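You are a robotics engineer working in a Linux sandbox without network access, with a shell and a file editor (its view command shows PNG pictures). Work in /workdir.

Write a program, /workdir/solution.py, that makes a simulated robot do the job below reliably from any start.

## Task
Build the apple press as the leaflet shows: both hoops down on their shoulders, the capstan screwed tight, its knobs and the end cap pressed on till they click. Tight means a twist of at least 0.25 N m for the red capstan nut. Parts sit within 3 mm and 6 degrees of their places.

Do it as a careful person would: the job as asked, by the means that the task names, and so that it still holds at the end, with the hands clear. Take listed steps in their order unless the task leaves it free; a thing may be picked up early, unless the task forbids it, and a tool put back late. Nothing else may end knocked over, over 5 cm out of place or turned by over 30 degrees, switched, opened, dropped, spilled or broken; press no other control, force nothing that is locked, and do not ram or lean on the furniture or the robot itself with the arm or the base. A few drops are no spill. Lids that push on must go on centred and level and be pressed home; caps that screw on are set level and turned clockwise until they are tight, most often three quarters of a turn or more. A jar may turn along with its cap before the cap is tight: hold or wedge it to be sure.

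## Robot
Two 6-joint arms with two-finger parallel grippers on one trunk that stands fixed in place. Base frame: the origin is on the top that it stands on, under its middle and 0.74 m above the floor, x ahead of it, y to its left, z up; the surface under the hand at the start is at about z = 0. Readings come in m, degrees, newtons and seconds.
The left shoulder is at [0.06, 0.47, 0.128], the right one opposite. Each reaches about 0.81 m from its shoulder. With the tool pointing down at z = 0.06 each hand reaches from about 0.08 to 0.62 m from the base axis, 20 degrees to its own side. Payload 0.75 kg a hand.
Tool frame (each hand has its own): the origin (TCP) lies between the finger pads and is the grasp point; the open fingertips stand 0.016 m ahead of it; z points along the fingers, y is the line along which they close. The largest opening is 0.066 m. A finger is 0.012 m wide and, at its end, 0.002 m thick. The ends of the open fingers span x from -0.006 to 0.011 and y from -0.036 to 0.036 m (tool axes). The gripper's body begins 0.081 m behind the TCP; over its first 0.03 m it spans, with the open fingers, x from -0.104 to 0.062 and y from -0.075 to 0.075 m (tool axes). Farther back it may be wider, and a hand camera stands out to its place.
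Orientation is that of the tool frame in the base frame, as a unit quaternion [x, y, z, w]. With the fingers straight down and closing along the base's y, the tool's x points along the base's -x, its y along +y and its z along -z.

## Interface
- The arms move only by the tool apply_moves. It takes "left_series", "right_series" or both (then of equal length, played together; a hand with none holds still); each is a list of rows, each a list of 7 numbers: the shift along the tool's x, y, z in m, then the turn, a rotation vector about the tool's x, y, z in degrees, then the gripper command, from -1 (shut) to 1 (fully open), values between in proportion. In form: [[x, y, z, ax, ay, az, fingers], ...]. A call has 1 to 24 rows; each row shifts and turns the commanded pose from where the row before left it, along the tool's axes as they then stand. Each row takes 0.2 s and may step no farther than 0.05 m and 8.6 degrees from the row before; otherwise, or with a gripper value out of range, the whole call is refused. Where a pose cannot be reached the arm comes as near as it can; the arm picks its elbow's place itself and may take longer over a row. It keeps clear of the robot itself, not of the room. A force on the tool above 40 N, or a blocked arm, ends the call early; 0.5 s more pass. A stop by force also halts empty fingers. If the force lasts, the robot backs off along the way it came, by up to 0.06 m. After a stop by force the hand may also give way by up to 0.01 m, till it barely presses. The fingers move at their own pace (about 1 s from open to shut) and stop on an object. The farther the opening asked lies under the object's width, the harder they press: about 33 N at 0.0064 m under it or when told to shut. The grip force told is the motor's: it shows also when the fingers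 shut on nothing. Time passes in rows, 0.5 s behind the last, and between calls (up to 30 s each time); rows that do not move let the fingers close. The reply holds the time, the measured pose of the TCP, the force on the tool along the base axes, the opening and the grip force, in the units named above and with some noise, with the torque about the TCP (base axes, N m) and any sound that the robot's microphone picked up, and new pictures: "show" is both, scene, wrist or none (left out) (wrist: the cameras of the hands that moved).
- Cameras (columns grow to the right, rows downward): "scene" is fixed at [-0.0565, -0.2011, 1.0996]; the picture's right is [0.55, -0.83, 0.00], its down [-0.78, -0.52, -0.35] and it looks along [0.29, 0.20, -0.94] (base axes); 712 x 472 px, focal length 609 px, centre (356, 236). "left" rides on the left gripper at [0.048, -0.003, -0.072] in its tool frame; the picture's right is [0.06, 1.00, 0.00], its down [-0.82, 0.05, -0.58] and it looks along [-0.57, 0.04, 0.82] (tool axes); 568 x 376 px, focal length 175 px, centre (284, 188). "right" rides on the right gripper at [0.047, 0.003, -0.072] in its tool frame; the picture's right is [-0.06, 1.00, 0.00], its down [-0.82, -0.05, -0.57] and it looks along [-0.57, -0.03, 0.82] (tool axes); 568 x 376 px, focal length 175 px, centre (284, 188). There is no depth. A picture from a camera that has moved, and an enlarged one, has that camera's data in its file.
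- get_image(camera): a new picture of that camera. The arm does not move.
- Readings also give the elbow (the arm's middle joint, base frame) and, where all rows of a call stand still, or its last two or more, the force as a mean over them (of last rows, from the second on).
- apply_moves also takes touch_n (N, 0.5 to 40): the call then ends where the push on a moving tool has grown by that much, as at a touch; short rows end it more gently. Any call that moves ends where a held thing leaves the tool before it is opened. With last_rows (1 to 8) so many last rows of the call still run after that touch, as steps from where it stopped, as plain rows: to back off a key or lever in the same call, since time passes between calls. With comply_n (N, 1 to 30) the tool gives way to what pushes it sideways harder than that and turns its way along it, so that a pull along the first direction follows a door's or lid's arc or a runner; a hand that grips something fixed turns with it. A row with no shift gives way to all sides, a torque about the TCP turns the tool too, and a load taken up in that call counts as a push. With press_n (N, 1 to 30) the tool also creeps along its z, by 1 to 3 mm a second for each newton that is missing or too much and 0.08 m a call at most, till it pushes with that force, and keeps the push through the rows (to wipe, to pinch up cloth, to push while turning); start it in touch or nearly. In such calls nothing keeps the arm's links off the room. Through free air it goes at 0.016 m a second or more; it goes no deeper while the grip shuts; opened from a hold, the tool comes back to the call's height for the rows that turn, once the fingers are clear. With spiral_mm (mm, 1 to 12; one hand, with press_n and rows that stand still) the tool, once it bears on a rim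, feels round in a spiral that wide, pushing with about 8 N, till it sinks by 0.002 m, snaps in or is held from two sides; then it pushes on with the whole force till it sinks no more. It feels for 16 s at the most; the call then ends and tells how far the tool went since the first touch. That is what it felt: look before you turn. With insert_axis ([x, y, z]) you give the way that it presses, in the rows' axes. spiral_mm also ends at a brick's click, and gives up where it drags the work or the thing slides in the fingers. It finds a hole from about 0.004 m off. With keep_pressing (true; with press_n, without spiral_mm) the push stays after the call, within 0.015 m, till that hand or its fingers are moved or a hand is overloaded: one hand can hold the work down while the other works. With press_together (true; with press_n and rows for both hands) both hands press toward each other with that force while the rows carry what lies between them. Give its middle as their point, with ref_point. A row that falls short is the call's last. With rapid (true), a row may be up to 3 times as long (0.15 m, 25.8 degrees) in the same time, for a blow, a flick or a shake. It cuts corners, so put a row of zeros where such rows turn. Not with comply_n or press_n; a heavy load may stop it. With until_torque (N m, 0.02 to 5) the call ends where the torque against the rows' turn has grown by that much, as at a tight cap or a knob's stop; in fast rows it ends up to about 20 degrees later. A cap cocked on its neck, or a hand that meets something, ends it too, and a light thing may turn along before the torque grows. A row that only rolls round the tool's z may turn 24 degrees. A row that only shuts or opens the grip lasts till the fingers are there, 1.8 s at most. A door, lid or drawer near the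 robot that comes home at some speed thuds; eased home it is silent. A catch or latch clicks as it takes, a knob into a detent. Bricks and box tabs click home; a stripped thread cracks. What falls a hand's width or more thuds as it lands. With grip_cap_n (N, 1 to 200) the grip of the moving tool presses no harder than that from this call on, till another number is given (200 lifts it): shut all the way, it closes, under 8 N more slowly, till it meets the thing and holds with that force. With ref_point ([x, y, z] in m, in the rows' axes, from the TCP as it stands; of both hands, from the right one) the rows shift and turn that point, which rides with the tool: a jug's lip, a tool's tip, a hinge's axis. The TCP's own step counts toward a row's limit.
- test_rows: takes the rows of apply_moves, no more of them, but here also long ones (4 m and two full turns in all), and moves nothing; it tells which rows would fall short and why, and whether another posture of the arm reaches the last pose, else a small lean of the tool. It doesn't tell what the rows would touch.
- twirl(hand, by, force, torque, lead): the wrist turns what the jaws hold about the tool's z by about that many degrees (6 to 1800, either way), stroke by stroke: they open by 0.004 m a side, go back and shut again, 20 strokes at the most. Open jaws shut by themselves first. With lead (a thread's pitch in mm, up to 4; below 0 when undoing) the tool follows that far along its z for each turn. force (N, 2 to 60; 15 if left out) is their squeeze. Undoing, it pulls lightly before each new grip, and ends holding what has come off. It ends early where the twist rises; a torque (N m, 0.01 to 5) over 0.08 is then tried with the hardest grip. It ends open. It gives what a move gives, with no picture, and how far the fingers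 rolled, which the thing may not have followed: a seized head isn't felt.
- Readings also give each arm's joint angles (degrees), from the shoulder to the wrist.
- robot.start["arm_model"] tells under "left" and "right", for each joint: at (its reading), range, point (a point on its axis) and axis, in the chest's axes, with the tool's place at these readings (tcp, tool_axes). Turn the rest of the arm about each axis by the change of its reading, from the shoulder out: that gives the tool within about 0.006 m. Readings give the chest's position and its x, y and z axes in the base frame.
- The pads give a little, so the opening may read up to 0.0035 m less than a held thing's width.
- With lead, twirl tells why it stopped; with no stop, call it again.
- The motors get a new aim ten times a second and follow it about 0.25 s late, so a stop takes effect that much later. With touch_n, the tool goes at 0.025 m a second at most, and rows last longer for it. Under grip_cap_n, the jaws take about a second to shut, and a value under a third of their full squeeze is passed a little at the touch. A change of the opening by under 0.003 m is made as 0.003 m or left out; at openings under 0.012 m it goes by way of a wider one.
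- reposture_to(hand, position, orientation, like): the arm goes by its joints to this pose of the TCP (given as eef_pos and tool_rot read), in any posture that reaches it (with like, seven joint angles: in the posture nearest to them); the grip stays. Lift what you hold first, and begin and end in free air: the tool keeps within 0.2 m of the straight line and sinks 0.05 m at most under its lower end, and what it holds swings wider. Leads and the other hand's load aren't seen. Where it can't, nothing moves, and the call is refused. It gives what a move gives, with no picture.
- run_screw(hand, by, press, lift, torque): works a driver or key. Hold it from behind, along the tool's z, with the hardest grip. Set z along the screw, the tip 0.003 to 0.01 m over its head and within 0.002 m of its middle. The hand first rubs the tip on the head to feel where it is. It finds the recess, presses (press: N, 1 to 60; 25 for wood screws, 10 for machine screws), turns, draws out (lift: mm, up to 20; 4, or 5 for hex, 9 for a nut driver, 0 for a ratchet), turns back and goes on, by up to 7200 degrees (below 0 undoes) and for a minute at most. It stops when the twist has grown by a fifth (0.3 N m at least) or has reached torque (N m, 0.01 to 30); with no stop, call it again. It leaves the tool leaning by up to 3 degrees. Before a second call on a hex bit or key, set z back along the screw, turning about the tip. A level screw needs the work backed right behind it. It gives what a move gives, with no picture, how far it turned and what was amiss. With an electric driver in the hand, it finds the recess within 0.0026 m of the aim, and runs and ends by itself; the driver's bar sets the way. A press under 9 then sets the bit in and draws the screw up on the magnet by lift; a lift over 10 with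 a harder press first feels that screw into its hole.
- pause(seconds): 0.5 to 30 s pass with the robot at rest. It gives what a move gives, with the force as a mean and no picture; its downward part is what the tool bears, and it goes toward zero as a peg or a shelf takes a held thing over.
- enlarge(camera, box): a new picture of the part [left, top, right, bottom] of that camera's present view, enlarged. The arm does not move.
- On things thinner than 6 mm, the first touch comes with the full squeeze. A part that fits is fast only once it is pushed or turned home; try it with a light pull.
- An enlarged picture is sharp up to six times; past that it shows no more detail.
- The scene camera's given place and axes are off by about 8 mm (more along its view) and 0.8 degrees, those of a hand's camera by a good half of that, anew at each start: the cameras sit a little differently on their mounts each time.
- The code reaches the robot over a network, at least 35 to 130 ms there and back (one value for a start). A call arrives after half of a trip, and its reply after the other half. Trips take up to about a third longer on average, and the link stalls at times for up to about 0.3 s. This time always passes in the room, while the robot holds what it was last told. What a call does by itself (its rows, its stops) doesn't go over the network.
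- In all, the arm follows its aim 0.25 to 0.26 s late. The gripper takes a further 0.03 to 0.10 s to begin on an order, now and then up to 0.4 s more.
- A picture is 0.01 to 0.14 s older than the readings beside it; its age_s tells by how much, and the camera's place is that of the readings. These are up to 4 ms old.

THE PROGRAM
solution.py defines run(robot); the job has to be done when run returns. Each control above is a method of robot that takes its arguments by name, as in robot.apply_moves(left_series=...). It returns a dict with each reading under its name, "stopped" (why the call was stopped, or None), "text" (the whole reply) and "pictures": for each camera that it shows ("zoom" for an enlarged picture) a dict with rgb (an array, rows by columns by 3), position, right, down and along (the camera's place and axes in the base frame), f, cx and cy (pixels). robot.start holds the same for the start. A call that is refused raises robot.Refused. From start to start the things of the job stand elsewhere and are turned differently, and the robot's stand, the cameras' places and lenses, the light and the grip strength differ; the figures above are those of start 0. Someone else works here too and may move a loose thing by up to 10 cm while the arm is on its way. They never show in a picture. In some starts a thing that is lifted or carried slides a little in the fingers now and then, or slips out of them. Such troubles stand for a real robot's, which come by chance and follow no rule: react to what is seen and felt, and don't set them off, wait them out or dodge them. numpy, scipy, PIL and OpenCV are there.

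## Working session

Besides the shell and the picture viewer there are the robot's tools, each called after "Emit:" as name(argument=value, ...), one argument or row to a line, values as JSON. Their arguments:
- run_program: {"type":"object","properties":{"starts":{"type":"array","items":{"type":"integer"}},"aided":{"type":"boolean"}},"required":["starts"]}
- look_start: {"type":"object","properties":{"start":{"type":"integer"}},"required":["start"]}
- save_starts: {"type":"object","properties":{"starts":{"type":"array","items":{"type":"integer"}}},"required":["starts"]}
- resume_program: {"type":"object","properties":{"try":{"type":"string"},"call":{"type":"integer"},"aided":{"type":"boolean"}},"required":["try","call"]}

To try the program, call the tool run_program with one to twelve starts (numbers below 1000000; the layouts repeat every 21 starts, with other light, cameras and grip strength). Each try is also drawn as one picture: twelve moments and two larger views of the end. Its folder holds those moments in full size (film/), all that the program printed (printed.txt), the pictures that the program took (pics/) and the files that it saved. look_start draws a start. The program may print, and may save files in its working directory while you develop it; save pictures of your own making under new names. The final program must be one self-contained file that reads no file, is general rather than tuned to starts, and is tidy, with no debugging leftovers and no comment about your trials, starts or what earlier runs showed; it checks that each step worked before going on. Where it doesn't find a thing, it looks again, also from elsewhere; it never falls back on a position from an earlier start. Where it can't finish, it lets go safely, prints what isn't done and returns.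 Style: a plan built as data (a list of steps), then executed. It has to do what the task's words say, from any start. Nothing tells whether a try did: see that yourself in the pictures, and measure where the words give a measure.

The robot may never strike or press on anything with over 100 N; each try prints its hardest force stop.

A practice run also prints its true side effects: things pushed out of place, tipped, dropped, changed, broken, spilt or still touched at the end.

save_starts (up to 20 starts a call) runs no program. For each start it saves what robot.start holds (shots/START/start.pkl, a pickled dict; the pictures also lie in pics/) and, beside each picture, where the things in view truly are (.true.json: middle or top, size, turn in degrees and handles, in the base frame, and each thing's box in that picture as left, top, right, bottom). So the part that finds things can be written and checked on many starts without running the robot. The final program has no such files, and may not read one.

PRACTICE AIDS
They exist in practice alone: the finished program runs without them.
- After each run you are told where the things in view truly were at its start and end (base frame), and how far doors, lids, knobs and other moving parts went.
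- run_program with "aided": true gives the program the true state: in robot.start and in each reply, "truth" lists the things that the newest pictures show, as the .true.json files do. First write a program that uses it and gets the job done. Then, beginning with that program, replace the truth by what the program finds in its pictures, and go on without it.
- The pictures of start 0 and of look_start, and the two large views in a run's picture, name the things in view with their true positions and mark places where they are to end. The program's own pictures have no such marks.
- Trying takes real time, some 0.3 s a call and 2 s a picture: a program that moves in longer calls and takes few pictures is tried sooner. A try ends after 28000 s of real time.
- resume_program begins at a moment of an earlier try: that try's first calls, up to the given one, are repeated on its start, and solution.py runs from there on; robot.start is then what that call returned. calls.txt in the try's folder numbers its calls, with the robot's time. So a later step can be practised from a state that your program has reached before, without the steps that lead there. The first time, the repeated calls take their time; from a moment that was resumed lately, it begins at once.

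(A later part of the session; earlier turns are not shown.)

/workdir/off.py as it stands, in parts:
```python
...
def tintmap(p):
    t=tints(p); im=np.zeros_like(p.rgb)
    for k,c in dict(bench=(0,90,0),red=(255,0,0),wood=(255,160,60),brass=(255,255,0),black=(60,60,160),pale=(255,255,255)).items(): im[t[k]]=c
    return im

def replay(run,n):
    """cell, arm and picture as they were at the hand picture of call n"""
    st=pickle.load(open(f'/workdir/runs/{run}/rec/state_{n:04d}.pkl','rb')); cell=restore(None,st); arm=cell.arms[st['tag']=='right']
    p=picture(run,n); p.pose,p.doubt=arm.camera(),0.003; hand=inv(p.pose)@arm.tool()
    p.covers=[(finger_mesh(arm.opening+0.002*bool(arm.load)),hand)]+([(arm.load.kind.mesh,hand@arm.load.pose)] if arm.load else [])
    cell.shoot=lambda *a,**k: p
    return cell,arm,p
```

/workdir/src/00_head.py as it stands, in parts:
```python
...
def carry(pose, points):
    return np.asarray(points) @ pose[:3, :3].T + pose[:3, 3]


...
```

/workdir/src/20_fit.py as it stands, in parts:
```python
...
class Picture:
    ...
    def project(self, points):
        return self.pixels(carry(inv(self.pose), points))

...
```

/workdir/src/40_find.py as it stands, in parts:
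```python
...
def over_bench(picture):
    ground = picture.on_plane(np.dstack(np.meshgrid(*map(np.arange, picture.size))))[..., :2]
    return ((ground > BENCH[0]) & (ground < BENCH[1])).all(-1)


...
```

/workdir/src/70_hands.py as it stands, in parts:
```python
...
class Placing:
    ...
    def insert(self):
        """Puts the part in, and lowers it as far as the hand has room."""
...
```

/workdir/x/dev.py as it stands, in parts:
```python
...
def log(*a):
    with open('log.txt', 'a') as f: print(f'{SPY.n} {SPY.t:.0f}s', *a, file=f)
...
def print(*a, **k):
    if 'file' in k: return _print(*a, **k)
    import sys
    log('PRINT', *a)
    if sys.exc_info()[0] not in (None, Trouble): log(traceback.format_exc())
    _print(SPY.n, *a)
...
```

Emit:
run_program(
  starts=[16,17,18,19,20,23,25,27,28,32,34,36],
)

```text
start 16: the program ran to its end; ended at 1736 s after 947 calls; force stops 0; side effects: none; picture: runs/036_start16/film.png
truly, at the start (base frame, m): red press pan middle [0.345, 0.01, 0.086], turned -90.0 degrees; oak stave middle [0.201, 0.025, 0.049], turned 47.0 degrees; oak stave middle [0.2, -0.031, 0.049], turned 94.0 degrees; oak stave middle [0.356, 0.219, 0.049], turned 70.0 degrees; oak stave middle [0.219, 0.17, 0.057], turned -90.0 degrees; oak stave middle [0.05, 0.132, 0.049], turned -60.0 degrees; oak stave middle [0.255, 0.413, 0.049], turned -171.0 degrees; oak stave middle [0.58, 0.262, 0.049], turned 12.0 degrees; oak stave middle [0.418, 0.141, 0.049], turned -129.0 degrees; steel drain plate middle [0.306, -0.195, 0.009], turned -66.0 degrees; black hoop middle [0.313, -0.349, 0.009], turned -176.0 degrees; silver hoop middle [0.383, 0.428, 0.007], turned -179.0 degrees; wooden press plate middle [0.502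, -0.248, 0.014], turned -90.0 degrees; round beech block middle [0.507, 0.08, 0.014], turned -9.0 degrees; round beech block middle [0.423, 0.229, 0.014], turned -103.0 degrees; brass thrust washer middle [0.466, -0.148, 0.005], turned 148.0 degrees
truly, at the end (base frame, m): red press pan middle [0.345, 0.01, 0.086], turned -90.0 degrees; oak stave middle [0.3, 0.01, 0.075], turned 90.0 degrees; oak stave middle [0.316, 0.05, 0.075], turned 45.0 degrees; oak stave middle [0.394, 0.049, 0.075], turned -45.0 degrees; oak stave middle [0.355, -0.045, 0.075], turned 180.0 degrees; oak stave middle [0.394, -0.029, 0.075], turned -135.0 degrees; oak stave middle [0.316, -0.029, 0.075], turned 135.0 degrees; oak stave middle [0.355, 0.065, 0.075], turned 0.0 degrees; oak stave middle [0.411, 0.01, 0.075], turned -90.0 degrees; steel drain plate middle [0.355, 0.011, 0.035], turned -13.0 degrees; black hoop middle [0.355, 0.011, 0.067], turned 156.0 degrees; silver hoop middle [0.354, 0.01, 0.107], turned 90.0 degrees; wooden press plate middle [0.355, 0.01, 0.058], turned -26.0 degrees; round beech block middle [0.354, 0.011, 0.086], turned -31.0 degrees; round beech block middle [0.355, 0.009, 0.114], turned -163.0 degrees; brass thrust washer middle [0.355, 0.009, 0.132], turned 153.0 degrees
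942 BUILT

start 17: the program ran to its end; ended at 1486 s after 812 calls; force stops 0; side effects: none; picture: runs/036_start17/film.png
truly, at the start (base frame, m): red press pan middle [0.334, -0.037, 0.086], turned -94.0 degrees; oak stave middle [0.424, 0.278, 0.049], turned 57.0 degrees; oak stave middle [0.364, 0.262, 0.049], turned -141.0 degrees; oak stave middle [0.481, 0.339, 0.049], turned 101.0 degrees; oak stave middle [0.145, 0.282, 0.049], turned 10.0 degrees; oak stave middle [0.096, 0.138, 0.049], turned 28.0 degrees; oak stave middle [0.089, 0.057, 0.049], turned -169.0 degrees; oak stave middle [0.148, 0.135, 0.049], turned 72.0 degrees; oak stave middle [0.478, -0.111, 0.049], turned 24.0 degrees; steel drain plate middle [0.095, -0.225, 0.009], turned -100.0 degrees; black hoop middle [0.26, -0.365, 0.009], turned 17.0 degrees; silver hoop middle [0.474, 0.178, 0.007], turned 92.0 degrees; wooden press plate middle [0.346, -0.204, 0.014], turned -69.0 degrees; round beech block middle [0.362, 0.154, 0.014], turned -74.0 degrees; round beech block middle [0.5, 0.033, 0.014], turned -108.0 degrees; brass thrust washer middle [0.444, -0.338, 0.005], turned 51.0 degrees
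truly, at the end (base frame, m): red press pan middle [0.334, -0.037, 0.086], turned -94.0 degrees; oak stave middle [0.4, -0.041, 0.075], turned -94.0 degrees; oak stave middle [0.386, -0.001, 0.075], turned -49.0 degrees; oak stave middle [0.289, -0.034, 0.075], turned 86.0 degrees; oak stave middle [0.348, 0.018, 0.075], turned -4.0 degrees; oak stave middle [0.303, -0.074, 0.075], turned 132.0 degrees; oak stave middle [0.341, -0.092, 0.075], turned 176.0 degrees; oak stave middle [0.308, 0.005, 0.075], turned 40.0 degrees; oak stave middle [0.381, -0.079, 0.075], turned -139.0 degrees; steel drain plate middle [0.344, -0.037, 0.035], turned -179.0 degrees; black hoop middle [0.344, -0.037, 0.067], turned -18.0 degrees; silver hoop middle [0.345, -0.036, 0.107], turned 119.0 degrees; wooden press plate middle [0.344, -0.037, 0.058], turned -106.0 degrees; round beech block middle [0.344, -0.037, 0.114], turned -139.0 degrees; round beech block middle [0.344, -0.037, 0.086], turned -91.0 degrees; brass thrust washer middle [0.344, -0.038, 0.132], turned 113.0 degrees
807 BUILT

start 18: the program ran to its end; ended at 1592 s after 854 calls; force stops 0; side effects: none; picture: runs/036_start18/film.png
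truly, at the start (base frame, m): red press pan middle [0.347, -0.057, 0.086], turned -89.0 degrees; oak stave middle [0.377, 0.34, 0.049], turned -153.0 degrees; oak stave middle [0.472, 0.069, 0.049], turned 16.0 degrees; oak stave middle [0.179, -0.079, 0.049], turned 173.0 degrees; oak stave middle [0.073, 0.107, 0.049], turned 77.0 degrees; oak stave middle [0.109, 0.016, 0.049], turned -161.0 degrees; oak stave middle [0.201, 0.052, 0.049], turned -150.0 degrees; oak stave middle [0.166, 0.342, 0.049], turned -26.0 degrees; oak stave middle [0.148, 0.2, 0.049], turned -177.0 degrees; steel drain plate middle [0.271, -0.272, 0.009], turned 125.0 degrees; black hoop middle [0.302, -0.459, 0.009], turned 178.0 degrees; silver hoop middle [0.403, 0.22, 0.007], turned -84.0 degrees; wooden press plate middle [0.48, -0.219, 0.014], turned 102.0 degrees; round beech block middle [0.616, 0.222, 0.014], turned 91.0 degrees; round beech block middle [0.537, 0.201, 0.014], turned -59.0 degrees; brass thrust washer middle [0.385, -0.228, 0.005], turned -138.0 degrees
truly, at the end (base frame, m): red press pan middle [0.347, -0.056, 0.086], turned -89.0 degrees; oak stave middle [0.318, -0.018, 0.075], turned 46.0 degrees; oak stave middle [0.396, -0.016, 0.075], turned -44.0 degrees; oak stave middle [0.413, -0.055, 0.075], turned -89.0 degrees; oak stave middle [0.357, -0.001, 0.075], turned 1.0 degrees; oak stave middle [0.398, -0.094, 0.075], turned -134.0 degrees; oak stave middle [0.359, -0.112, 0.075], turned -179.0 degrees; oak stave middle [0.319, -0.096, 0.075], turned 136.0 degrees; oak stave middle [0.302, -0.057, 0.075], turned 91.0 degrees; steel drain plate middle [0.358, -0.057, 0.035], turned 85.0 degrees; black hoop middle [0.358, -0.057, 0.067], turned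 -175.0 degrees; silver hoop middle [0.358, -0.055, 0.107], turned -37.0 degrees; wooden press plate middle [0.358, -0.056, 0.058], turned 84.0 degrees; round beech block middle [0.358, -0.056, 0.086], turned 32.0 degrees; round beech block middle [0.358, -0.055, 0.114], turned -97.0 degrees; brass thrust washer middle [0.357, -0.056, 0.132], turned -95.0 degrees
298 stave 7: the stave slipped out of the fingers
849 BUILT

start 19: the program ran to its end; ended at 1642 s after 848 calls; force stops 0; side effects: none; picture: runs/036_start19/film.png
truly, at the start (base frame, m): red press pan middle [0.342, -0.041, 0.086], turned -90.0 degrees; oak stave middle [0.139, 0.041, 0.049], turned 29.0 degrees; oak stave middle [0.389, 0.126, 0.049], turned 155.0 degrees; oak stave middle [0.114, -0.005, 0.049], turned 4.0 degrees; oak stave middle [0.501, -0.05, 0.049], turned 130.0 degrees; oak stave middle [0.334, 0.095, 0.049], turned -25.0 degrees; oak stave middle [0.132, 0.181, 0.049], turned -1.0 degrees; oak stave middle [0.311, 0.341, 0.049], turned 113.0 degrees; oak stave middle [0.195, 0.372, 0.049], turned -150.0 degrees; steel drain plate middle [0.232, -0.215, 0.009], turned -72.0 degrees; black hoop middle [0.235, -0.37, 0.009], turned -101.0 degrees; silver hoop middle [0.462, 0.371, 0.007], turned -149.0 degrees; wooden press plate middle [0.351, -0.224, 0.014], turned -106.0 degrees; round beech block middle [0.452, 0.21, 0.014], turned -36.0 degrees; round beech block middle [0.515, 0.031, 0.014], turned 4.0 degrees; brass thrust washer middle [0.095, -0.163, 0.005], turned -145.0 degrees
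truly, at the end (base frame, m): red press pan middle [0.342, -0.04, 0.086], turned -90.0 degrees; oak stave middle [0.391, -0.08, 0.075], turned -135.0 degrees; oak stave middle [0.313, -0.001, 0.075], turned 44.0 degrees; oak stave middle [0.352, -0.096, 0.075], turned -180.0 degrees; oak stave middle [0.391, -0.002, 0.075], turned -45.0 degrees; oak stave middle [0.352, 0.015, 0.075], turned 0.0 degrees; oak stave middle [0.408, -0.04, 0.075], turned -90.0 degrees; oak stave middle [0.297, -0.04, 0.075], turned 90.0 degrees; oak stave middle [0.313, -0.079, 0.075], turned 135.0 degrees; steel drain plate middle [0.353, -0.041, 0.035], turned -156.0 degrees; black hoop middle [0.352, -0.04, 0.067], turned -130.0 degrees; silver hoop middle [0.353, -0.039, 0.107], turned -128.0 degrees; wooden press plate middle [0.352, -0.04, 0.058], turned -45.0 degrees; round beech block middle [0.352, -0.041, 0.114], turned -91.0 degrees; round beech block middle [0.353, -0.041, 0.086], turned -13.0 degrees; brass thrust washer middle [0.352, -0.041, 0.132], turned 141.0 degrees
495 upper block: the block slipped out of the fingers
843 BUILT

start 20: the program ran to its end; ended at 1706 s after 914 calls; force stops 0; side effects: none; picture: runs/036_start20/film.png
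truly, at the start (base frame, m): red press pan middle [0.399, -0.035, 0.086], turned -98.0 degrees; oak stave middle [0.105, 0.149, 0.049], turned -176.0 degrees; oak stave middle [0.189, -0.004, 0.049], turned -65.0 degrees; oak stave middle [0.241, -0.05, 0.049], turned -105.0 degrees; oak stave middle [0.21, 0.061, 0.049], turned -144.0 degrees; oak stave middle [0.244, 0.004, 0.049], turned 100.0 degrees; oak stave middle [0.499, 0.206, 0.049], turned 48.0 degrees; oak stave middle [0.105, 0.315, 0.049], turned -62.0 degrees; oak stave middle [0.157, 0.115, 0.049], turned 92.0 degrees; steel drain plate middle [0.198, -0.166, 0.009], turned -82.0 degrees; black hoop middle [0.309, -0.444, 0.009], turned 170.0 degrees; silver hoop middle [0.515, 0.323, 0.007], turned -6.0 degrees; wooden press plate middle [0.357, -0.246, 0.014], turned -62.0 degrees; round beech block middle [0.358, 0.113, 0.014], turned -80.0 degrees; round beech block middle [0.46, 0.142, 0.014], turned -77.0 degrees; brass thrust washer middle [0.48, -0.268, 0.005], turned -146.0 degrees
truly, at the end (base frame, m): red press pan middle [0.399, -0.035, 0.086], turned -98.0 degrees; oak stave middle [0.365, -0.07, 0.075], turned 127.0 degrees; oak stave middle [0.464, -0.044, 0.075], turned -98.0 degrees; oak stave middle [0.443, -0.081, 0.075], turned -143.0 degrees; oak stave middle [0.402, -0.091, 0.075], turned 172.0 degrees; oak stave middle [0.355, -0.029, 0.075], turned 83.0 degrees; oak stave middle [0.417, 0.019, 0.075], turned -8.0 degrees; oak stave middle [0.453, -0.003, 0.075], turned -53.0 degrees; oak stave middle [0.376, 0.008, 0.075], turned 38.0 degrees; steel drain plate middle [0.409, -0.035, 0.035], turned -76.0 degrees; black hoop middle [0.409, -0.036, 0.067], turned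 149.0 degrees; silver hoop middle [0.41, -0.036, 0.107], turned -1.0 degrees; wooden press plate middle [0.409, -0.036, 0.058], turned -107.0 degrees; round beech block middle [0.409, -0.036, 0.114], turned -131.0 degrees; round beech block middle [0.409, -0.036, 0.086], turned -121.0 degrees; brass thrust washer middle [0.409, -0.036, 0.132], turned -92.0 degrees
909 BUILT

start 23: the program ran to its end; ended at 1452 s after 756 calls; force stops 0; side effects: none; picture: runs/036_start23/film.png
truly, at the start (base frame, m): red press pan middle [0.345, 0.06, 0.086], turned -90.0 degrees; oak stave middle [0.341, 0.466, 0.049], turned -132.0 degrees; oak stave middle [0.423, 0.41, 0.049], turned 31.0 degrees; oak stave middle [0.522, 0.177, 0.049], turned -155.0 degrees; oak stave middle [0.191, 0.078, 0.049], turned -27.0 degrees; oak stave middle [0.061, 0.222, 0.049], turned 118.0 degrees; oak stave middle [0.218, 0.498, 0.049], turned 41.0 degrees; oak stave middle [0.09, 0.0, 0.049], turned 117.0 degrees; oak stave middle [0.357, 0.342, 0.049], turned -179.0 degrees; steel drain plate middle [0.217, -0.116, 0.009], turned -72.0 degrees; black hoop middle [0.307, -0.354, 0.009], turned -143.0 degrees; silver hoop middle [0.46, 0.279, 0.007], turned 83.0 degrees; wooden press plate middle [0.375, -0.191, 0.014], turned 109.0 degrees; round beech block middle [0.141, 0.177, 0.014], turned 33.0 degrees; round beech block middle [0.517, 0.002, 0.014], turned -174.0 degrees; brass thrust washer middle [0.333, -0.073, 0.005], turned -32.0 degrees
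truly, at the end (base frame, m): red press pan middle [0.345, 0.06, 0.086], turned -90.0 degrees; oak stave middle [0.394, 0.099, 0.075], turned -45.0 degrees; oak stave middle [0.41, 0.06, 0.075], turned -90.0 degrees; oak stave middle [0.316, 0.021, 0.075], turned 135.0 degrees; oak stave middle [0.394, 0.02, 0.075], turned -135.0 degrees; oak stave middle [0.355, 0.005, 0.075], turned 179.0 degrees; oak stave middle [0.355, 0.115, 0.075], turned 0.0 degrees; oak stave middle [0.316, 0.099, 0.075], turned 46.0 degrees; oak stave middle [0.3, 0.06, 0.075], turned 91.0 degrees; steel drain plate middle [0.355, 0.06, 0.035], turned -58.0 degrees; black hoop middle [0.356, 0.061, 0.067], turned -159.0 degrees; silver hoop middle [0.355, 0.059, 0.107], turned 83.0 degrees; wooden press plate middle [0.355, 0.06, 0.058], turned -157.0 degrees; round beech block middle [0.355, 0.06, 0.086], turned 55.0 degrees; round beech block middle [0.355, 0.06, 0.114], turned 170.0 degrees; brass thrust washer middle [0.355, 0.06, 0.132], turned -70.0 degrees
751 BUILT

start 25: the program ran to its end; ended at 1663 s after 882 calls; force stops 0; side effects: none; picture: runs/036_start25/film.png
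truly, at the start (base frame, m): red press pan middle [0.345, 0.01, 0.086], turned -90.0 degrees; oak stave middle [0.022, 0.102, 0.049], turned -141.0 degrees; oak stave middle [0.436, 0.432, 0.049], turned 138.0 degrees; oak stave middle [0.15, -0.025, 0.049], turned 89.0 degrees; oak stave middle [0.206, 0.067, 0.049], turned 64.0 degrees; oak stave middle [0.115, 0.072, 0.049], turned 31.0 degrees; oak stave middle [0.435, 0.196, 0.049], turned -164.0 degrees; oak stave middle [0.219, 0.383, 0.049], turned 170.0 degrees; oak stave middle [0.109, 0.123, 0.049], turned -141.0 degrees; steel drain plate middle [0.435, -0.23, 0.009], turned -96.0 degrees; black hoop middle [0.163, -0.301, 0.009], turned 145.0 degrees; silver hoop middle [0.427, 0.301, 0.007], turned -92.0 degrees; wooden press plate middle [0.312, -0.159, 0.014], turned 3.0 degrees; round beech block middle [0.343, 0.442, 0.014], turned 85.0 degrees; round beech block middle [0.493, -0.052, 0.014], turned -20.0 degrees; brass thrust washer middle [0.491, 0.2, 0.005], turned -7.0 degrees
truly, at the end (base frame, m): red press pan middle [0.345, 0.01, 0.086], turned -90.0 degrees; oak stave middle [0.355, 0.065, 0.075], turned 1.0 degrees; oak stave middle [0.394, 0.049, 0.075], turned -44.0 degrees; oak stave middle [0.3, 0.01, 0.075], turned 90.0 degrees; oak stave middle [0.316, 0.05, 0.075], turned 46.0 degrees; oak stave middle [0.41, 0.01, 0.075], turned -90.0 degrees; oak stave middle [0.355, -0.045, 0.075], turned -180.0 degrees; oak stave middle [0.316, -0.03, 0.075], turned 134.0 degrees; oak stave middle [0.394, -0.029, 0.075], turned -135.0 degrees; steel drain plate middle [0.354, 0.01, 0.035], turned -41.0 degrees; black hoop middle [0.355, 0.01, 0.067], turned -173.0 degrees; silver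 hoop middle [0.354, 0.01, 0.107], turned -120.0 degrees; wooden press plate middle [0.355, 0.01, 0.058], turned 75.0 degrees; round beech block middle [0.354, 0.01, 0.114], turned -5.0 degrees; round beech block middle [0.355, 0.01, 0.086], turned -29.0 degrees; brass thrust washer middle [0.354, 0.01, 0.132], turned -66.0 degrees
877 BUILT

start 27: the program ran to its end; ended at 1620 s after 854 calls; force stops 0; side effects: none; picture: runs/036_start27/film.png
truly, at the start (base frame, m): red press pan middle [0.245, -0.04, 0.086], turned -90.0 degrees; oak stave middle [-0.051, 0.302, 0.049], turned -18.0 degrees; oak stave middle [0.04, 0.267, 0.049], turned -88.0 degrees; oak stave middle [0.055, 0.176, 0.049], turned -70.0 degrees; oak stave middle [0.263, 0.12, 0.049], turned -153.0 degrees; oak stave middle [0.308, 0.174, 0.049], turned 66.0 degrees; oak stave middle [0.153, 0.254, 0.057], turned -72.0 degrees; oak stave middle [0.406, 0.058, 0.049], turned 126.0 degrees; oak stave middle [0.409, -0.112, 0.049], turned -97.0 degrees; steel drain plate middle [0.145, -0.208, 0.009], turned -86.0 degrees; black hoop middle [0.265, -0.354, 0.009], turned 67.0 degrees; silver hoop middle [0.44, 0.287, 0.007], turned 37.0 degrees; wooden press plate middle [0.3, -0.204, 0.014], turned -86.0 degrees; round beech block middle [0.212, 0.349, 0.014], turned 116.0 degrees; round beech block middle [0.338, 0.101, 0.014], turned 140.0 degrees; brass thrust washer middle [0.1, -0.109, 0.005], turned 82.0 degrees
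truly, at the end (base frame, m): red press pan middle [0.245, -0.04, 0.086], turned -90.0 degrees; oak stave middle [0.2, -0.04, 0.075], turned 90.0 degrees; oak stave middle [0.31, -0.04, 0.075], turned -90.0 degrees; oak stave middle [0.255, -0.095, 0.075], turned 180.0 degrees; oak stave middle [0.294, -0.001, 0.075], turned -45.0 degrees; oak stave middle [0.216, -0.079, 0.075], turned 134.0 degrees; oak stave middle [0.255, 0.016, 0.075], turned 0.0 degrees; oak stave middle [0.216, 0.0, 0.075], turned 45.0 degrees; oak stave middle [0.294, -0.079, 0.075], turned -135.0 degrees; steel drain plate middle [0.255, -0.039, 0.035], turned -141.0 degrees; black hoop middle [0.255, -0.041, 0.067], turned 53.0 degrees; silver hoop middle [0.254, -0.04, 0.107], turned -7.0 degrees; wooden press plate middle [0.255, -0.04, 0.058], turned -147.0 degrees; round beech block middle [0.255, -0.04, 0.114], turned 57.0 degrees; round beech block middle [0.256, -0.04, 0.086], turned 67.0 degrees; brass thrust washer middle [0.255, -0.039, 0.132], turned 75.0 degrees
402 press plate: the press plate slipped out of the fingers
484 upper block: the block slipped out of the fingers
849 BUILT

start 28: the program ran to its end; ended at 1690 s after 1188 calls; force stops 0; side effects: none; picture: runs/036_start28/film.png
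truly, at the start (base frame, m): red press pan middle [0.357, -0.041, 0.086], turned -91.0 degrees; oak stave middle [0.158, 0.172, 0.049], turned -149.0 degrees; oak stave middle [0.114, 0.245, 0.049], turned 86.0 degrees; oak stave middle [0.137, -0.069, 0.049], turned 171.0 degrees; oak stave middle [0.069, 0.287, 0.049], turned 1.0 degrees; oak stave middle [0.424, 0.134, 0.049], turned -76.0 degrees; oak stave middle [0.007, 0.102, 0.049], turned 80.0 degrees; oak stave middle [0.17, 0.237, 0.049], turned 178.0 degrees; oak stave middle [0.213, -0.05, 0.049], turned -140.0 degrees; steel drain plate middle [0.123, 0.091, 0.009], turned -3.0 degrees; black hoop middle [0.271, -0.44, 0.009], turned 125.0 degrees; silver hoop middle [0.525, 0.258, 0.007], turned -2.0 degrees; wooden press plate middle [0.347, -0.229, 0.014], turned -88.0 degrees; round beech block middle [0.356, 0.14, 0.014], turned -79.0 degrees; round beech block middle [0.505, 0.106, 0.014], turned 136.0 degrees; brass thrust washer middle [0.201, -0.244, 0.005], turned 128.0 degrees
truly, at the end (base frame, m): red press pan middle [0.357, -0.041, 0.086], turned -91.0 degrees; oak stave middle [0.158, 0.172, 0.049], turned -149.0 degrees; oak stave middle [0.114, 0.245, 0.049], turned 86.0 degrees; oak stave middle [0.137, -0.069, 0.049], turned 171.0 degrees; oak stave middle [0.069, 0.287, 0.049], turned 1.0 degrees; oak stave middle [0.424, 0.134, 0.049], turned -76.0 degrees; oak stave middle [0.007, 0.102, 0.049], turned 80.0 degrees; oak stave middle [0.17, 0.237, 0.049], turned 178.0 degrees; oak stave middle [0.213, -0.05, 0.049], turned -140.0 degrees; steel drain plate middle [0.367, -0.042, 0.035], turned -7.0 degrees; black hoop middle [0.271, -0.44, 0.009], turned 125.0 degrees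; silver hoop middle [0.525, 0.258, 0.007], turned -2.0 degrees; wooden press plate middle [0.347, -0.229, 0.014], turned -88.0 degrees; round beech block middle [0.356, 0.14, 0.014], turned -79.0 degrees; round beech block middle [0.505, 0.106, 0.014], turned 136.0 degrees; brass thrust washer middle [0.201, -0.244, 0.005], turned 128.0 degrees
139 drain plate: the drain plate does not show in its place
313 drain plate: no drain plate was found that a hand can bring
487 drain plate: no drain plate was found that a hand can bring
661 drain plate: no drain plate was found that a hand can bring
835 drain plate: no drain plate was found that a hand can bring
1009 drain plate: no drain plate was found that a hand can bring
1183 drain plate: no drain plate was found that a hand can bring
1188 EXC Trouble('gave up at the drain plate')

start 32: the program ran to its end; ended at 1648 s after 892 calls; force stops 0; side effects: none; picture: runs/036_start32/film.png
truly, at the start (base frame, m): red press pan middle [0.345, 0.01, 0.086], turned -90.0 degrees; oak stave middle [0.051, 0.348, 0.049], turned 52.0 degrees; oak stave middle [0.106, 0.013, 0.049], turned 108.0 degrees; oak stave middle [0.143, -0.094, 0.049], turned -8.0 degrees; oak stave middle [0.043, 0.14, 0.049], turned 101.0 degrees; oak stave middle [0.16, 0.206, 0.049], turned 160.0 degrees; oak stave middle [0.509, 0.069, 0.049], turned 52.0 degrees; oak stave middle [0.442, 0.268, 0.049], turned -74.0 degrees; oak stave middle [0.167, -0.029, 0.049], turned -116.0 degrees; steel drain plate middle [0.225, -0.164, 0.009], turned -82.0 degrees; black hoop middle [0.309, -0.311, 0.009], turned -76.0 degrees; silver hoop middle [0.488, 0.389, 0.007], turned -165.0 degrees; wooden press plate middle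 [0.344, -0.155, 0.014], turned -88.0 degrees; round beech block middle [0.402, 0.161, 0.014], turned 169.0 degrees; round beech block middle [0.45, -0.154, 0.014], turned 167.0 degrees; brass thrust washer middle [0.485, -0.023, 0.005], turned 115.0 degrees
truly, at the end (base frame, m): red press pan middle [0.345, 0.01, 0.086], turned -90.0 degrees; oak stave middle [0.394, 0.049, 0.075], turned -45.0 degrees; oak stave middle [0.3, 0.01, 0.075], turned 90.0 degrees; oak stave middle [0.355, -0.045, 0.075], turned 180.0 degrees; oak stave middle [0.316, 0.049, 0.075], turned 44.0 degrees; oak stave middle [0.41, 0.01, 0.075], turned -90.0 degrees; oak stave middle [0.316, -0.029, 0.075], turned 135.0 degrees; oak stave middle [0.355, 0.066, 0.075], turned 0.0 degrees; oak stave middle [0.394, -0.029, 0.075], turned -135.0 degrees; steel drain plate middle [0.355, 0.01, 0.035], turned -37.0 degrees; black hoop middle [0.354, 0.011, 0.067], turned -107.0 degrees; silver hoop middle [0.354, 0.01, 0.107], turned 165.0 degrees; wooden press plate middle [0.355, 0.01, 0.058], turned -116.0 degrees; round beech block middle [0.355, 0.009, 0.114], turned -163.0 degrees; round beech block middle [0.355, 0.01, 0.086], turned -163.0 degrees; brass thrust washer middle [0.355, 0.01, 0.132], turned 83.0 degrees
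323 stave 8: the stave slipped out of the fingers
887 BUILT

start 34: the program ran to its end; ended at 1672 s after 858 calls; force stops 0; side effects: none; picture: runs/036_start34/film.png
truly, at the start (base frame, m): red press pan middle [0.368, 0.047, 0.086], turned -95.0 degrees; oak stave middle [0.084, 0.222, 0.049], turned 84.0 degrees; oak stave middle [0.129, 0.209, 0.049], turned 18.0 degrees; oak stave middle [0.274, 0.446, 0.049], turned -120.0 degrees; oak stave middle [0.121, 0.156, 0.049], turned -73.0 degrees; oak stave middle [0.545, 0.339, 0.049], turned -147.0 degrees; oak stave middle [0.153, 0.265, 0.049], turned 30.0 degrees; oak stave middle [0.393, 0.484, 0.049], turned 63.0 degrees; oak stave middle [0.106, 0.334, 0.049], turned -105.0 degrees; steel drain plate middle [0.115, -0.092, 0.009], turned 55.0 degrees; black hoop middle [0.11, -0.239, 0.009], turned 95.0 degrees; silver hoop middle [0.406, 0.355, 0.007], turned -93.0 degrees; wooden press plate middle [0.321, -0.178, 0.014], turned -88.0 degrees; round beech block middle [0.365, 0.205, 0.014], turned -47.0 degrees; round beech block middle [0.455, 0.21, 0.014], turned -76.0 degrees; brass thrust washer middle [0.511, 0.034, 0.005], turned 178.0 degrees
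truly, at the end (base frame, m): red press pan middle [0.368, 0.047, 0.086], turned -95.0 degrees; oak stave middle [0.373, -0.009, 0.075], turned 174.0 degrees; oak stave middle [0.336, 0.011, 0.075], turned 130.0 degrees; oak stave middle [0.323, 0.052, 0.075], turned 85.0 degrees; oak stave middle [0.414, 0.004, 0.075], turned -140.0 degrees; oak stave middle [0.342, 0.089, 0.075], turned 40.0 degrees; oak stave middle [0.433, 0.041, 0.075], turned -95.0 degrees; oak stave middle [0.383, 0.101, 0.075], turned -5.0 degrees; oak stave middle [0.421, 0.082, 0.075], turned -50.0 degrees; steel drain plate middle [0.378, 0.047, 0.035], turned 124.0 degrees; black hoop middle [0.379, 0.047, 0.067], turned 119.0 degrees; silver hoop middle [0.377, 0.046, 0.107], turned -127.0 degrees; wooden press plate middle [0.379, 0.047, 0.058], turned -4.0 degrees; round beech block middle [0.378, 0.047, 0.114], turned -96.0 degrees; round beech block middle [0.378, 0.047, 0.086], turned -125.0 degrees; brass thrust washer middle [0.378, 0.047, 0.132], turned -93.0 degrees
853 BUILT

start 36: the program ran to its end; ended at 1766 s after 1025 calls; force stops 0; side effects: none; picture: runs/036_start36/film.png
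truly, at the start (base frame, m): red press pan middle [0.345, 0.06, 0.086], turned -90.0 degrees; oak stave middle [0.136, 0.302, 0.049], turned -163.0 degrees; oak stave middle [0.42, 0.202, 0.049], turned 177.0 degrees; oak stave middle [0.044, 0.265, 0.049], turned -164.0 degrees; oak stave middle [0.125, 0.161, 0.049], turned -80.0 degrees; oak stave middle [0.435, 0.365, 0.049], turned -119.0 degrees; oak stave middle [0.414, 0.31, 0.049], turned 145.0 degrees; oak stave middle [0.508, 0.095, 0.049], turned -136.0 degrees; oak stave middle [0.186, 0.449, 0.049], turned 123.0 degrees; steel drain plate middle [0.133, -0.123, 0.009], turned 8.0 degrees; black hoop middle [0.213, -0.271, 0.009], turned -173.0 degrees; silver hoop middle [0.389, 0.503, 0.007], turned 23.0 degrees; wooden press plate middle [0.34, -0.119, 0.014], turned 124.0 degrees; round beech block middle [0.2, 0.114, 0.014], turned -1.0 degrees; round beech block middle [0.488, 0.186, 0.014], turned 87.0 degrees; brass thrust washer middle [0.492, -0.034, 0.005], turned 41.0 degrees
truly, at the end (base frame, m): red press pan middle [0.345, 0.06, 0.086], turned -91.0 degrees; oak stave middle [0.411, 0.059, 0.075], turned -91.0 degrees; oak stave middle [0.317, 0.1, 0.075], turned 44.0 degrees; oak stave middle [0.356, 0.116, 0.075], turned -1.0 degrees; oak stave middle [0.394, 0.02, 0.075], turned -136.0 degrees; oak stave middle [0.354, 0.005, 0.075], turned 179.0 degrees; oak stave middle [0.3, 0.061, 0.075], turned 89.0 degrees; oak stave middle [0.316, 0.022, 0.075], turned 134.0 degrees; oak stave middle [0.395, 0.099, 0.075], turned -46.0 degrees; steel drain plate middle [0.356, 0.061, 0.035], turned 47.0 degrees; black hoop middle [0.356, 0.06, 0.067], turned 142.0 degrees; silver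 hoop middle [0.355, 0.06, 0.107], turned -38.0 degrees; wooden press plate middle [0.356, 0.06, 0.058], turned 134.0 degrees; round beech block middle [0.355, 0.061, 0.114], turned 27.0 degrees; round beech block middle [0.355, 0.06, 0.086], turned 37.0 degrees; brass thrust washer middle [0.355, 0.06, 0.132], turned 40.0 degrees
661 capstan: a place is out of reach
736 capstan: a place is out of reach
808 capstan: a place is out of reach
1020 BUILT
```

```bash
cd /workdir; grep -n "examine\|PRINT\|sight pan" runs/036_start28/log.txt | head -20 | cut -c1-220; ls runs/036_start28/dbg | grep exam | head
```

```text
96:118 160s sight pan 0.56 tool moved [ 0.36 -0.01 -1.06] [ 0.24 -0.13 -0.  ] thing [-0.52  0.01] -0.0
109:125 168s sight pan 0.56 tool moved [ 0.07 -0.1  -0.18] [ 0.   -0.01  0.  ] thing [-0.34  0.49] -0.0
132:136 189s sight pan 0.57 tool moved [-0.76  0.17  0.17] [ 0.04 -0.1   0.01] thing [ 0.59 -0.13] -0.0
133:136 189s examine drain plate 0.00 moved [-0.24 -0.18 -0.84][0.22 0.13 0.07] at [ 0.04 -0.3  25.16][ 0.13  0.23 60.07]
137:139 194s sight pan 0.57 tool moved [-0.22 -0.29  0.15] [0.11 0.15 0.01] thing [0.14 0.18] -0.0
138:139 194s examine drain plate 0.00 moved [-0.37 -0.23 -0.56][0.07 0.38 0.06] at [ 0.01 -0.44 25.44][-0.14  0.38 60.06]
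139:139 194s PRINT drain plate: the drain plate does not show in its place
149:164 210s sight pan 0.57 tool moved [-0.06 -0.17  0.1 ] [ 0.12  0.11 -0.01] thing [0.04 0.12] 0.0
150:164 210s examine drain plate 0.00 moved [-0.25 -0.25 -0.59][0.16 0.33 0.26] at [ 0.06 -0.46 25.41][-0.03  0.38 60.21]
332:313 443s PRINT drain plate: no drain plate was found that a hand can bring
342:338 457s sight pan 0.57 tool moved [-0.01 -0.22  0.22] [0.14 0.12 0.  ] thing [0.01 0.13] -0.1
343:338 457s examine drain plate 0.00 moved [-0.21 -0.15 -0.44][0.17 0.37 0.45] at [-0.01 -0.5  25.56][-0.04  0.42 60.46]
525:487 688s PRINT drain plate: no drain plate was found that a hand can bring
535:512 702s sight pan 0.56 tool moved [-0.13  0.01 -0.33] [0.11 0.21 0.  ] thing [ 0.08 -0.01] 0.0
536:512 702s examine drain plate 0.00 moved [-0.16 -0.19 -0.47][ 0.12  0.46 -0.12] at [-0.04 -0.48 25.53][-0.13  0.48 59.88]
718:661 937s PRINT drain plate: no drain plate was found that a hand can bring
728:686 952s sight pan 0.56 tool moved [ 0.05 -0.16  0.04] [ 0.14  0.17 -0.01] thing [-0.03  0.11] 0.1
729:686 952s examine drain plate 0.00 moved [-0.19 -0.12 -0.4 ][0.09 0.28 0.34] at [-0.07 -0.58 25.6 ][-0.07  0.31 60.29]
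911:835 1187s PRINT drain plate: no drain plate was found that a hand can bring
921:860 1202s sight pan 0.59 tool moved [-0.19 -0.01 -0.08] [0.13 0.17 0.01] thing [0.12 0.01] -0.0
0136_examine.jpg
0139_examine.jpg
0164_examine.jpg
0338_examine.jpg
0512_examine.jpg
0686_examine.jpg
0860_examine.jpg
1034_examine.jpg
```

```bash
cd /workdir; cat > /tmp/t.py <<'E'
import sys; sys.path.insert(0,'/workdir')
from off import *
ims=[]
for run,n in (('036_start28',136),('036_start28',139)):
    cell,arm,p=replay(run,n)
    ims.append(np.hstack([p.rgb,tintmap(p)]))
    part=cell.built[-1]; px=np.round(p.project(carry(part.pose,[[.03,0,.003],[-.03,0,.003],[0,.03,.003],[0,-.03,.003],[.01,0,.018]]))).astype(int)
    print([p.rgb[v,u].tolist() for u,v in px])
    logs=np.log(p.smooth+4); warm, blue, light = logs[..., 0] - logs[..., 1], logs[..., 2] - logs[..., 1], logs[..., 1]
    bench = over_bench(p) & (np.hypot(warm + 0.06, blue + 0.14) < 0.17) & (warm + blue < -0.06) & (light > 4.1)
    print(bench.mean(),[np.median(v[bench]) for v in (warm,blue,light)], [(warm[v,u].round(2),blue[v,u].round(2),light[v,u].round(2)) for u,v in px])
cv2.imwrite('/tmp/m.png',np.vstack(ims)[...,::-1])
E
python3 /tmp/t.py
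```

```text
[[24, 19, 19], [52, 50, 51], [57, 55, 54], [33, 33, 39], [25, 21, 21]]
0.0 [np.float32(nan), np.float32(nan), np.float32(nan)] [(np.float32(0.21), np.float32(0.01), np.float32(3.15)), (np.float32(0.04), np.float32(0.01), np.float32(4.0)), (np.float32(0.04), np.float32(-0.01), np.float32(4.04)), (np.float32(-0.01), np.float32(0.15), np.float32(3.62)), (np.float32(0.18), np.float32(0.02), np.float32(3.2))]
[[20, 14, 11], [58, 55, 55], [59, 57, 55], [45, 43, 48], [30, 24, 24]]
0.0 [np.float32(nan), np.float32(nan), np.float32(nan)] [(np.float32(0.29), np.float32(-0.17), np.float32(2.86)), (np.float32(0.05), np.float32(0.01), np.float32(4.08)), (np.float32(0.04), np.float32(-0.02), np.float32(4.07)), (np.float32(0.04), np.float32(0.1), np.float32(3.85)), (np.float32(0.16), np.float32(-0.01), np.float32(3.38))]
numpy/_core/fromnumeric.py:3860: RuntimeWarning: Mean of empty slice.
  return _methods._mean(a, axis=axis, dtype=dtype,
numpy/_core/_methods.py:144: RuntimeWarning: invalid value encountered in divide
  ret = ret.dtype.type(ret / rcount)
```

View /tmp/m.png

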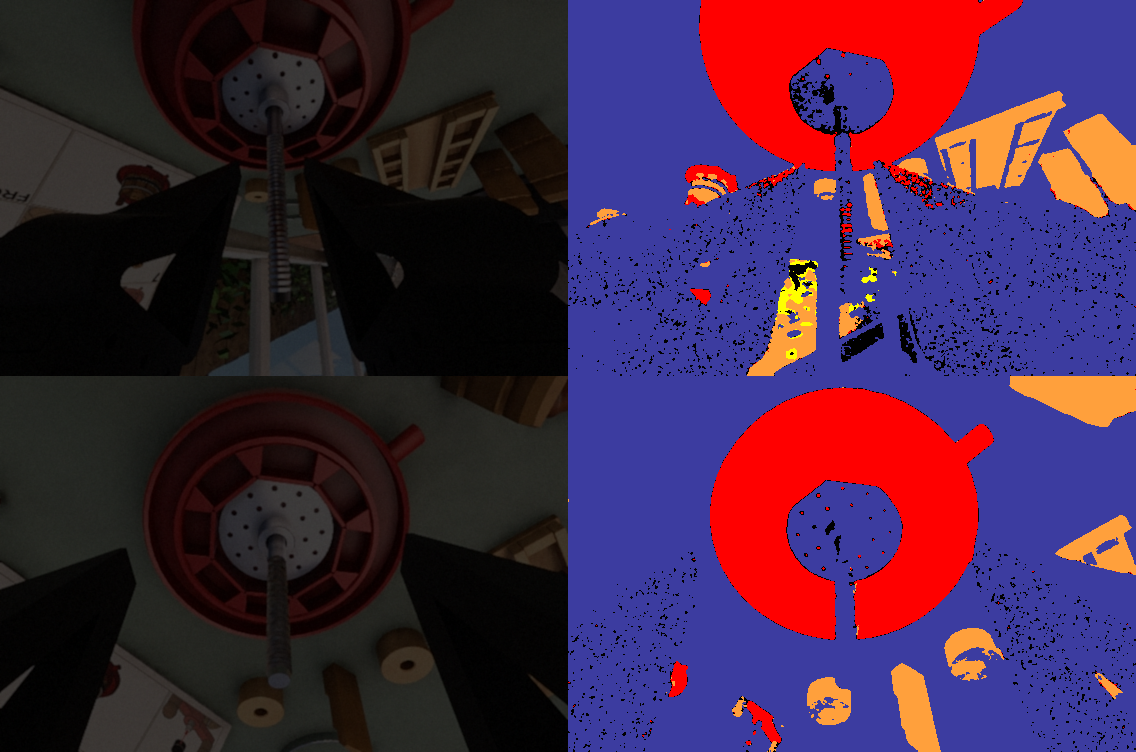

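```bash
cd /workdir; ls shots; ls shots/0 shots/0/pics 2>/dev/null | head -20; cat cal.py | head -40; cat t_find.py | head -50; cat t_rev.py
```

```text
0
1
10
11
12
13
14
15
16
17
18
19
2
3
4
5
6
7
8
9
shots/0:
pics
start.pkl

shots/0/pics:
000_left.json
000_left.png
000_left.true.json
000_right.json
000_right.png
000_right.true.json
000_scene.json
000_scene.png
000_scene.true.json
import os; os.environ['OMP_NUM_THREADS']='1'; os.environ['OPENBLAS_NUM_THREADS']='1'
import glob
for f in sorted(glob.glob('/workdir/src/[0-9]*.py')): exec(compile(open(f).read(),f,'exec'))
import pickle,time
np.set_printoptions(precision=3,suppress=True,linewidth=200)
def draw(pic,items,scale=1,blockers=()):
    im=cv2.resize(pic.rgb,None,fx=scale,fy=scale,interpolation=cv2.INTER_CUBIC)
    for mesh,pose in items:
        o=Outline(pic,mesh,pose,blockers,3,most=1500); _,_,m=o.match(np.zeros(len(o.pixels)),1.2)
        for p,k in zip(o.pixels,m):
            u,v=np.round((p+0.5)*scale-0.5).astype(int); im[v:v+1+(scale>1),u:u+1+(scale>1)]=(0,255,0) if k>0.3 else (0,120,255)
    return im
def grid(ims,cols,name='/workdir/pics/m.png'):
    h=max(i.shape[0] for i in ims); w=max(i.shape[1] for i in ims); rows=-(-len(ims)//cols)
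    M=np.zeros((rows*h,cols*w,3),np.uint8)
    for k,i in enumerate(ims): M[k//cols*h:k//cols*h+i.shape[0],k%cols*w:k%cols*w+i.shape[1]]=i
    cv2.imwrite(name,M[...,::-1])
def tcp(r,h): return frame(Rotation.from_quat(r[h+'_tool_rot']).as_matrix(),r[h+'_eef_pos'])
def shape_fit(make,P,free,views,reaches=(8,5,3,3),sig=2.0,verbose=True):
    """views: dict(pic,pose(model in camera),prior(6),blockers). joint GN over shape+poses"""
    P=dict(P); P0=dict(P)
    for v in views: v.setdefault('x',np.zeros(6))
    for reach in reaches:
        mesh=make(P); dV=np.stack([(make({**P,k:P[k]+0.01}).points-mesh.points)/0.01 for k in free],-1)
        O=[]
        for v in views:
            T=v['pose']@twist(v['x']); o=Outline(v['pic'],mesh,T,v.get('blockers',()),reach)
            Jx=np.stack([o.moved(v['pose']@twist(v['x']+1e-5*e)) for e in np.eye(6)],1)/1e-5
            dP=dV[o.ends[:,0]]*(1-o.share[...,None])+dV[o.ends[:,1]]*o.share[...,None]
            Js=np.stack([((v['pic'].pixels(carry(T,o.points+0.01*dP[...,k]))-o.pixels)*o.across).sum(1)/0.01 for k in range(len(free))],1)
            O.append((o,Jx,Js,np.zeros(6)))
        ds=np.zeros(len(free)); s0=np.array([P[k]-P0[k] for k in free])
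        for spread in np.geomspace(reach/2,max(0.7,reach/8),12):
            H=np.eye(len(free))/sig**2; g=-(s0+ds)/sig**2; keep=[]
            for v,(o,Jx,Js,dx) in zip(views,O):
                now=Jx@dx+Js@ds; t,w,m=o.match(now,spread); w=w/(1+spread)**2; F=np.diag(1/np.array(v['prior'])**2)
                A=(Jx.T*w)@Jx+F; B=(Jx.T*w)@Js; a=(Jx.T*w)@(t-now)-F@(v['x']+dx)
                H+=(Js.T*w)@Js-B.T@np.linalg.solve(A,B); g+=(Js.T*w)@(t-now)-B.T@np.linalg.solve(A,a); keep.append((A,B,a))
                v['score']=m@o.worth/max(o.worth.sum(),1e-9)
            d=np.linalg.solve(H,g); ds+=d
from cal import *
import sys
def show(pic,things,width=850):
    k=width/pic.size[0]; im=cv2.resize(pic.rgb,None,fx=k,fy=k,interpolation=cv2.INTER_AREA); sm=pic.shrunk(k)
    for r,t in things:
        m=silhouette(sm,t.kind.mesh,inv(pic.pose)@t.pose).astype(np.uint8); cs,_=cv2.findContours(m,cv2.RETR_LIST,cv2.CHAIN_APPROX_NONE); cv2.drawContours(im,cs,-1,(0,255,255),1)
        cv2.putText(im,'%s %.0f'%(t.kind.name[:3],r*100),tuple(int(v) for v in sm.project(t.middle)+8),0,.4,(0,0,255),1,16)
    return im
if __name__=='__main__':
  ims=[]
  for s in sys.argv[1:]:
    D=pickle.load(open(f'data/s{s}.pkl','rb')); n,data,pose,_=D['pics'][0]; pic=Picture(data); pic.pose=pose; t0=time.time()
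    S=Search(pic,[Thing(STAND,np.eye(4))]); F=[]
    for k in (LEAFLET,PAN,RACK): F+=S.find([k],0.2 if k is LEAFLET else .36); print(k.name,'%.1f'%(time.time()-t0),end=' ')
    F+=S.find(LOOSE); print('%.1f s'%(time.time()-t0))
    for r,t in F:
        d=min((np.linalg.norm(t.middle-u['centre']),u['name']) for u in D['truth']); print(f'{t.kind.name[:7]} {r:.2f} {d[0]*1000:.0f}',end='; ')
    print(); ims.append(show(pic,F))
  grid(ims,2)
from off import *
import sys
# overhead + first inventory for the given starts of a run
run0=sys.argv[1]
for s in map(int,sys.argv[2:]):
    run=f'{run0}_start{s}'; c=state(run,min(int(f[-8:-4]) for f in glob.glob(f'runs/{run}/state_*.pkl'))); old=c.fixed[1:]
    n=[int(l.split()[0]) for l in open(f'runs/{run}/log.txt',errors='ignore') if 'review' in l][0]
    p=overhead(run,n,c); c.loose=[]; c.fixed=c.fixed[:1]; t0=time.time()
    c.find_fixed(p); c.review(p)
    print(s,'%.0fs'%(time.time()-t0),'pan',c.pan.pose[:2,3],[(t.kind.name,round(float(t.rating),2),(t.pose[:2,3]-c.pan.pose[:2,3]).round(3).tolist(),round(yaw_of(t.pose)/DEG)) for t in c.fixed[1:]],'old',[(t.pose[:2,3]-c.pan.pose[:2,3]).round(3).tolist() for t in old if t.kind is LEAFLET],
      'missing',[k.name for k in c.missing()],'low',[(t.kind.name,round(float(t.rating),2)) for t in c.loose if t.rating<.58],flush=True)
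```

Emit:
save_starts(
  starts=[1000,1001,1002,1003,1004,1005,1006,1007,1008,1009,1010,1011,1012,1013,1014,1015,1016,1017,1018,1019],
)

```text
shots/1000: start.pkl, pics/000_scene.true.json, pics/000_right.true.json, pics/000_left.true.json
shots/1001: start.pkl, pics/000_scene.true.json, pics/000_right.true.json, pics/000_left.true.json
shots/1002: start.pkl, pics/000_scene.true.json, pics/000_right.true.json, pics/000_left.true.json
shots/1003: start.pkl, pics/000_scene.true.json, pics/000_right.true.json, pics/000_left.true.json
shots/1004: start.pkl, pics/000_scene.true.json, pics/000_right.true.json, pics/000_left.true.json
shots/1005: start.pkl, pics/000_scene.true.json, pics/000_right.true.json, pics/000_left.true.json
shots/1006: start.pkl, pics/000_scene.true.json, pics/000_right.true.json, pics/000_left.true.json
shots/1007: start.pkl, pics/000_scene.true.json, pics/000_right.true.json, pics/000_left.true.json
shots/1008: start.pkl, pics/000_scene.true.json, pics/000_right.true.json, pics/000_left.true.json
shots/1009: start.pkl, pics/000_scene.true.json, pics/000_right.true.json, pics/000_left.true.json
shots/1010: start.pkl, pics/000_scene.true.json, pics/000_right.true.json, pics/000_left.true.json
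shots/1011: start.pkl, pics/000_scene.true.json, pics/000_right.true.json, pics/000_left.true.json
shots/1012: start.pkl, pics/000_scene.true.json, pics/000_right.true.json, pics/000_left.true.json
shots/1013: start.pkl, pics/000_scene.true.json, pics/000_right.true.json, pics/000_left.true.json
shots/1014: start.pkl, pics/000_scene.true.json, pics/000_right.true.json, pics/000_left.true.json
shots/1015: start.pkl, pics/000_scene.true.json, pics/000_right.true.json, pics/000_left.true.json
shots/1016: start.pkl, pics/000_scene.true.json, pics/000_right.true.json, pics/000_left.true.json
shots/1017: start.pkl, pics/000_scene.true.json, pics/000_right.true.json, pics/000_left.true.json
shots/1018: start.pkl, pics/000_scene.true.json, pics/000_right.true.json, pics/000_left.true.json
shots/1019: start.pkl, pics/000_scene.true.json, pics/000_right.true.json, pics/000_left.true.json
```

Emit:
save_starts(
  starts=[1020,1021,1022,1023,1024,1025,1026,1027,1028,1029,1030,1031,1032,1033,1034,1035,1036,1037,1038,1039],
)

```text
shots/1020: start.pkl, pics/000_scene.true.json, pics/000_right.true.json, pics/000_left.true.json
shots/1021: start.pkl, pics/000_scene.true.json, pics/000_right.true.json, pics/000_left.true.json
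shots/1022: start.pkl, pics/000_scene.true.json, pics/000_right.true.json, pics/000_left.true.json
shots/1023: start.pkl, pics/000_scene.true.json, pics/000_right.true.json, pics/000_left.true.json
shots/1024: start.pkl, pics/000_scene.true.json, pics/000_right.true.json, pics/000_left.true.json
shots/1025: start.pkl, pics/000_scene.true.json, pics/000_right.true.json, pics/000_left.true.json
shots/1026: start.pkl, pics/000_scene.true.json, pics/000_right.true.json, pics/000_left.true.json
shots/1027: start.pkl, pics/000_scene.true.json, pics/000_right.true.json, pics/000_left.true.json
shots/1028: start.pkl, pics/000_scene.true.json, pics/000_right.true.json, pics/000_left.true.json
shots/1029: start.pkl, pics/000_scene.true.json, pics/000_right.true.json, pics/000_left.true.json
shots/1030: start.pkl, pics/000_scene.true.json, pics/000_right.true.json, pics/000_left.true.json
shots/1031: start.pkl, pics/000_scene.true.json, pics/000_right.true.json, pics/000_left.true.json
shots/1032: start.pkl, pics/000_scene.true.json, pics/000_right.true.json, pics/000_left.true.json
shots/1033: start.pkl, pics/000_scene.true.json, pics/000_right.true.json, pics/000_left.true.json
shots/1034: start.pkl, pics/000_scene.true.json, pics/000_right.true.json, pics/000_left.true.json
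shots/1035: start.pkl, pics/000_scene.true.json, pics/000_right.true.json, pics/000_left.true.json
shots/1036: start.pkl, pics/000_scene.true.json, pics/000_right.true.json, pics/000_left.true.json
shots/1037: start.pkl, pics/000_scene.true.json, pics/000_right.true.json, pics/000_left.true.json
shots/1038: start.pkl, pics/000_scene.true.json, pics/000_right.true.json, pics/000_left.true.json
shots/1039: start.pkl, pics/000_scene.true.json, pics/000_right.true.json, pics/000_left.true.json
```

Emit:
save_starts(
  starts=[1040,1041,1042,1043,1044,1045,1046,1047,1048,1049,1050,1051,1052,1053,1054,1055,1056,1057,1058,28],
)

```text
shots/1040: start.pkl, pics/000_scene.true.json, pics/000_right.true.json, pics/000_left.true.json
shots/1041: start.pkl, pics/000_scene.true.json, pics/000_right.true.json, pics/000_left.true.json
shots/1042: start.pkl, pics/000_scene.true.json, pics/000_right.true.json, pics/000_left.true.json
shots/1043: start.pkl, pics/000_scene.true.json, pics/000_right.true.json, pics/000_left.true.json
shots/1044: start.pkl, pics/000_scene.true.json, pics/000_right.true.json, pics/000_left.true.json
shots/1045: start.pkl, pics/000_scene.true.json, pics/000_right.true.json, pics/000_left.true.json
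shots/1046: start.pkl, pics/000_scene.true.json, pics/000_right.true.json, pics/000_left.true.json
shots/1047: start.pkl, pics/000_scene.true.json, pics/000_right.true.json, pics/000_left.true.json
shots/1048: start.pkl, pics/000_scene.true.json, pics/000_right.true.json, pics/000_left.true.json
shots/1049: start.pkl, pics/000_scene.true.json, pics/000_right.true.json, pics/000_left.true.json
shots/1050: start.pkl, pics/000_scene.true.json, pics/000_right.true.json, pics/000_left.true.json
shots/1051: start.pkl, pics/000_scene.true.json, pics/000_right.true.json, pics/000_left.true.json
shots/1052: start.pkl, pics/000_scene.true.json, pics/000_right.true.json, pics/000_left.true.json
shots/1053: start.pkl, pics/000_scene.true.json, pics/000_right.true.json, pics/000_left.true.json
shots/1054: start.pkl, pics/000_scene.true.json, pics/000_right.true.json, pics/000_left.true.json
shots/1055: start.pkl, pics/000_scene.true.json, pics/000_right.true.json, pics/000_left.true.json
shots/1056: start.pkl, pics/000_scene.true.json, pics/000_right.true.json, pics/000_left.true.json
shots/1057: start.pkl, pics/000_scene.true.json, pics/000_right.true.json, pics/000_left.true.json
shots/1058: start.pkl, pics/000_scene.true.json, pics/000_right.true.json, pics/000_left.true.json
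shots/28: start.pkl, pics/000_scene.true.json, pics/000_right.true.json, pics/000_left.true.json
```

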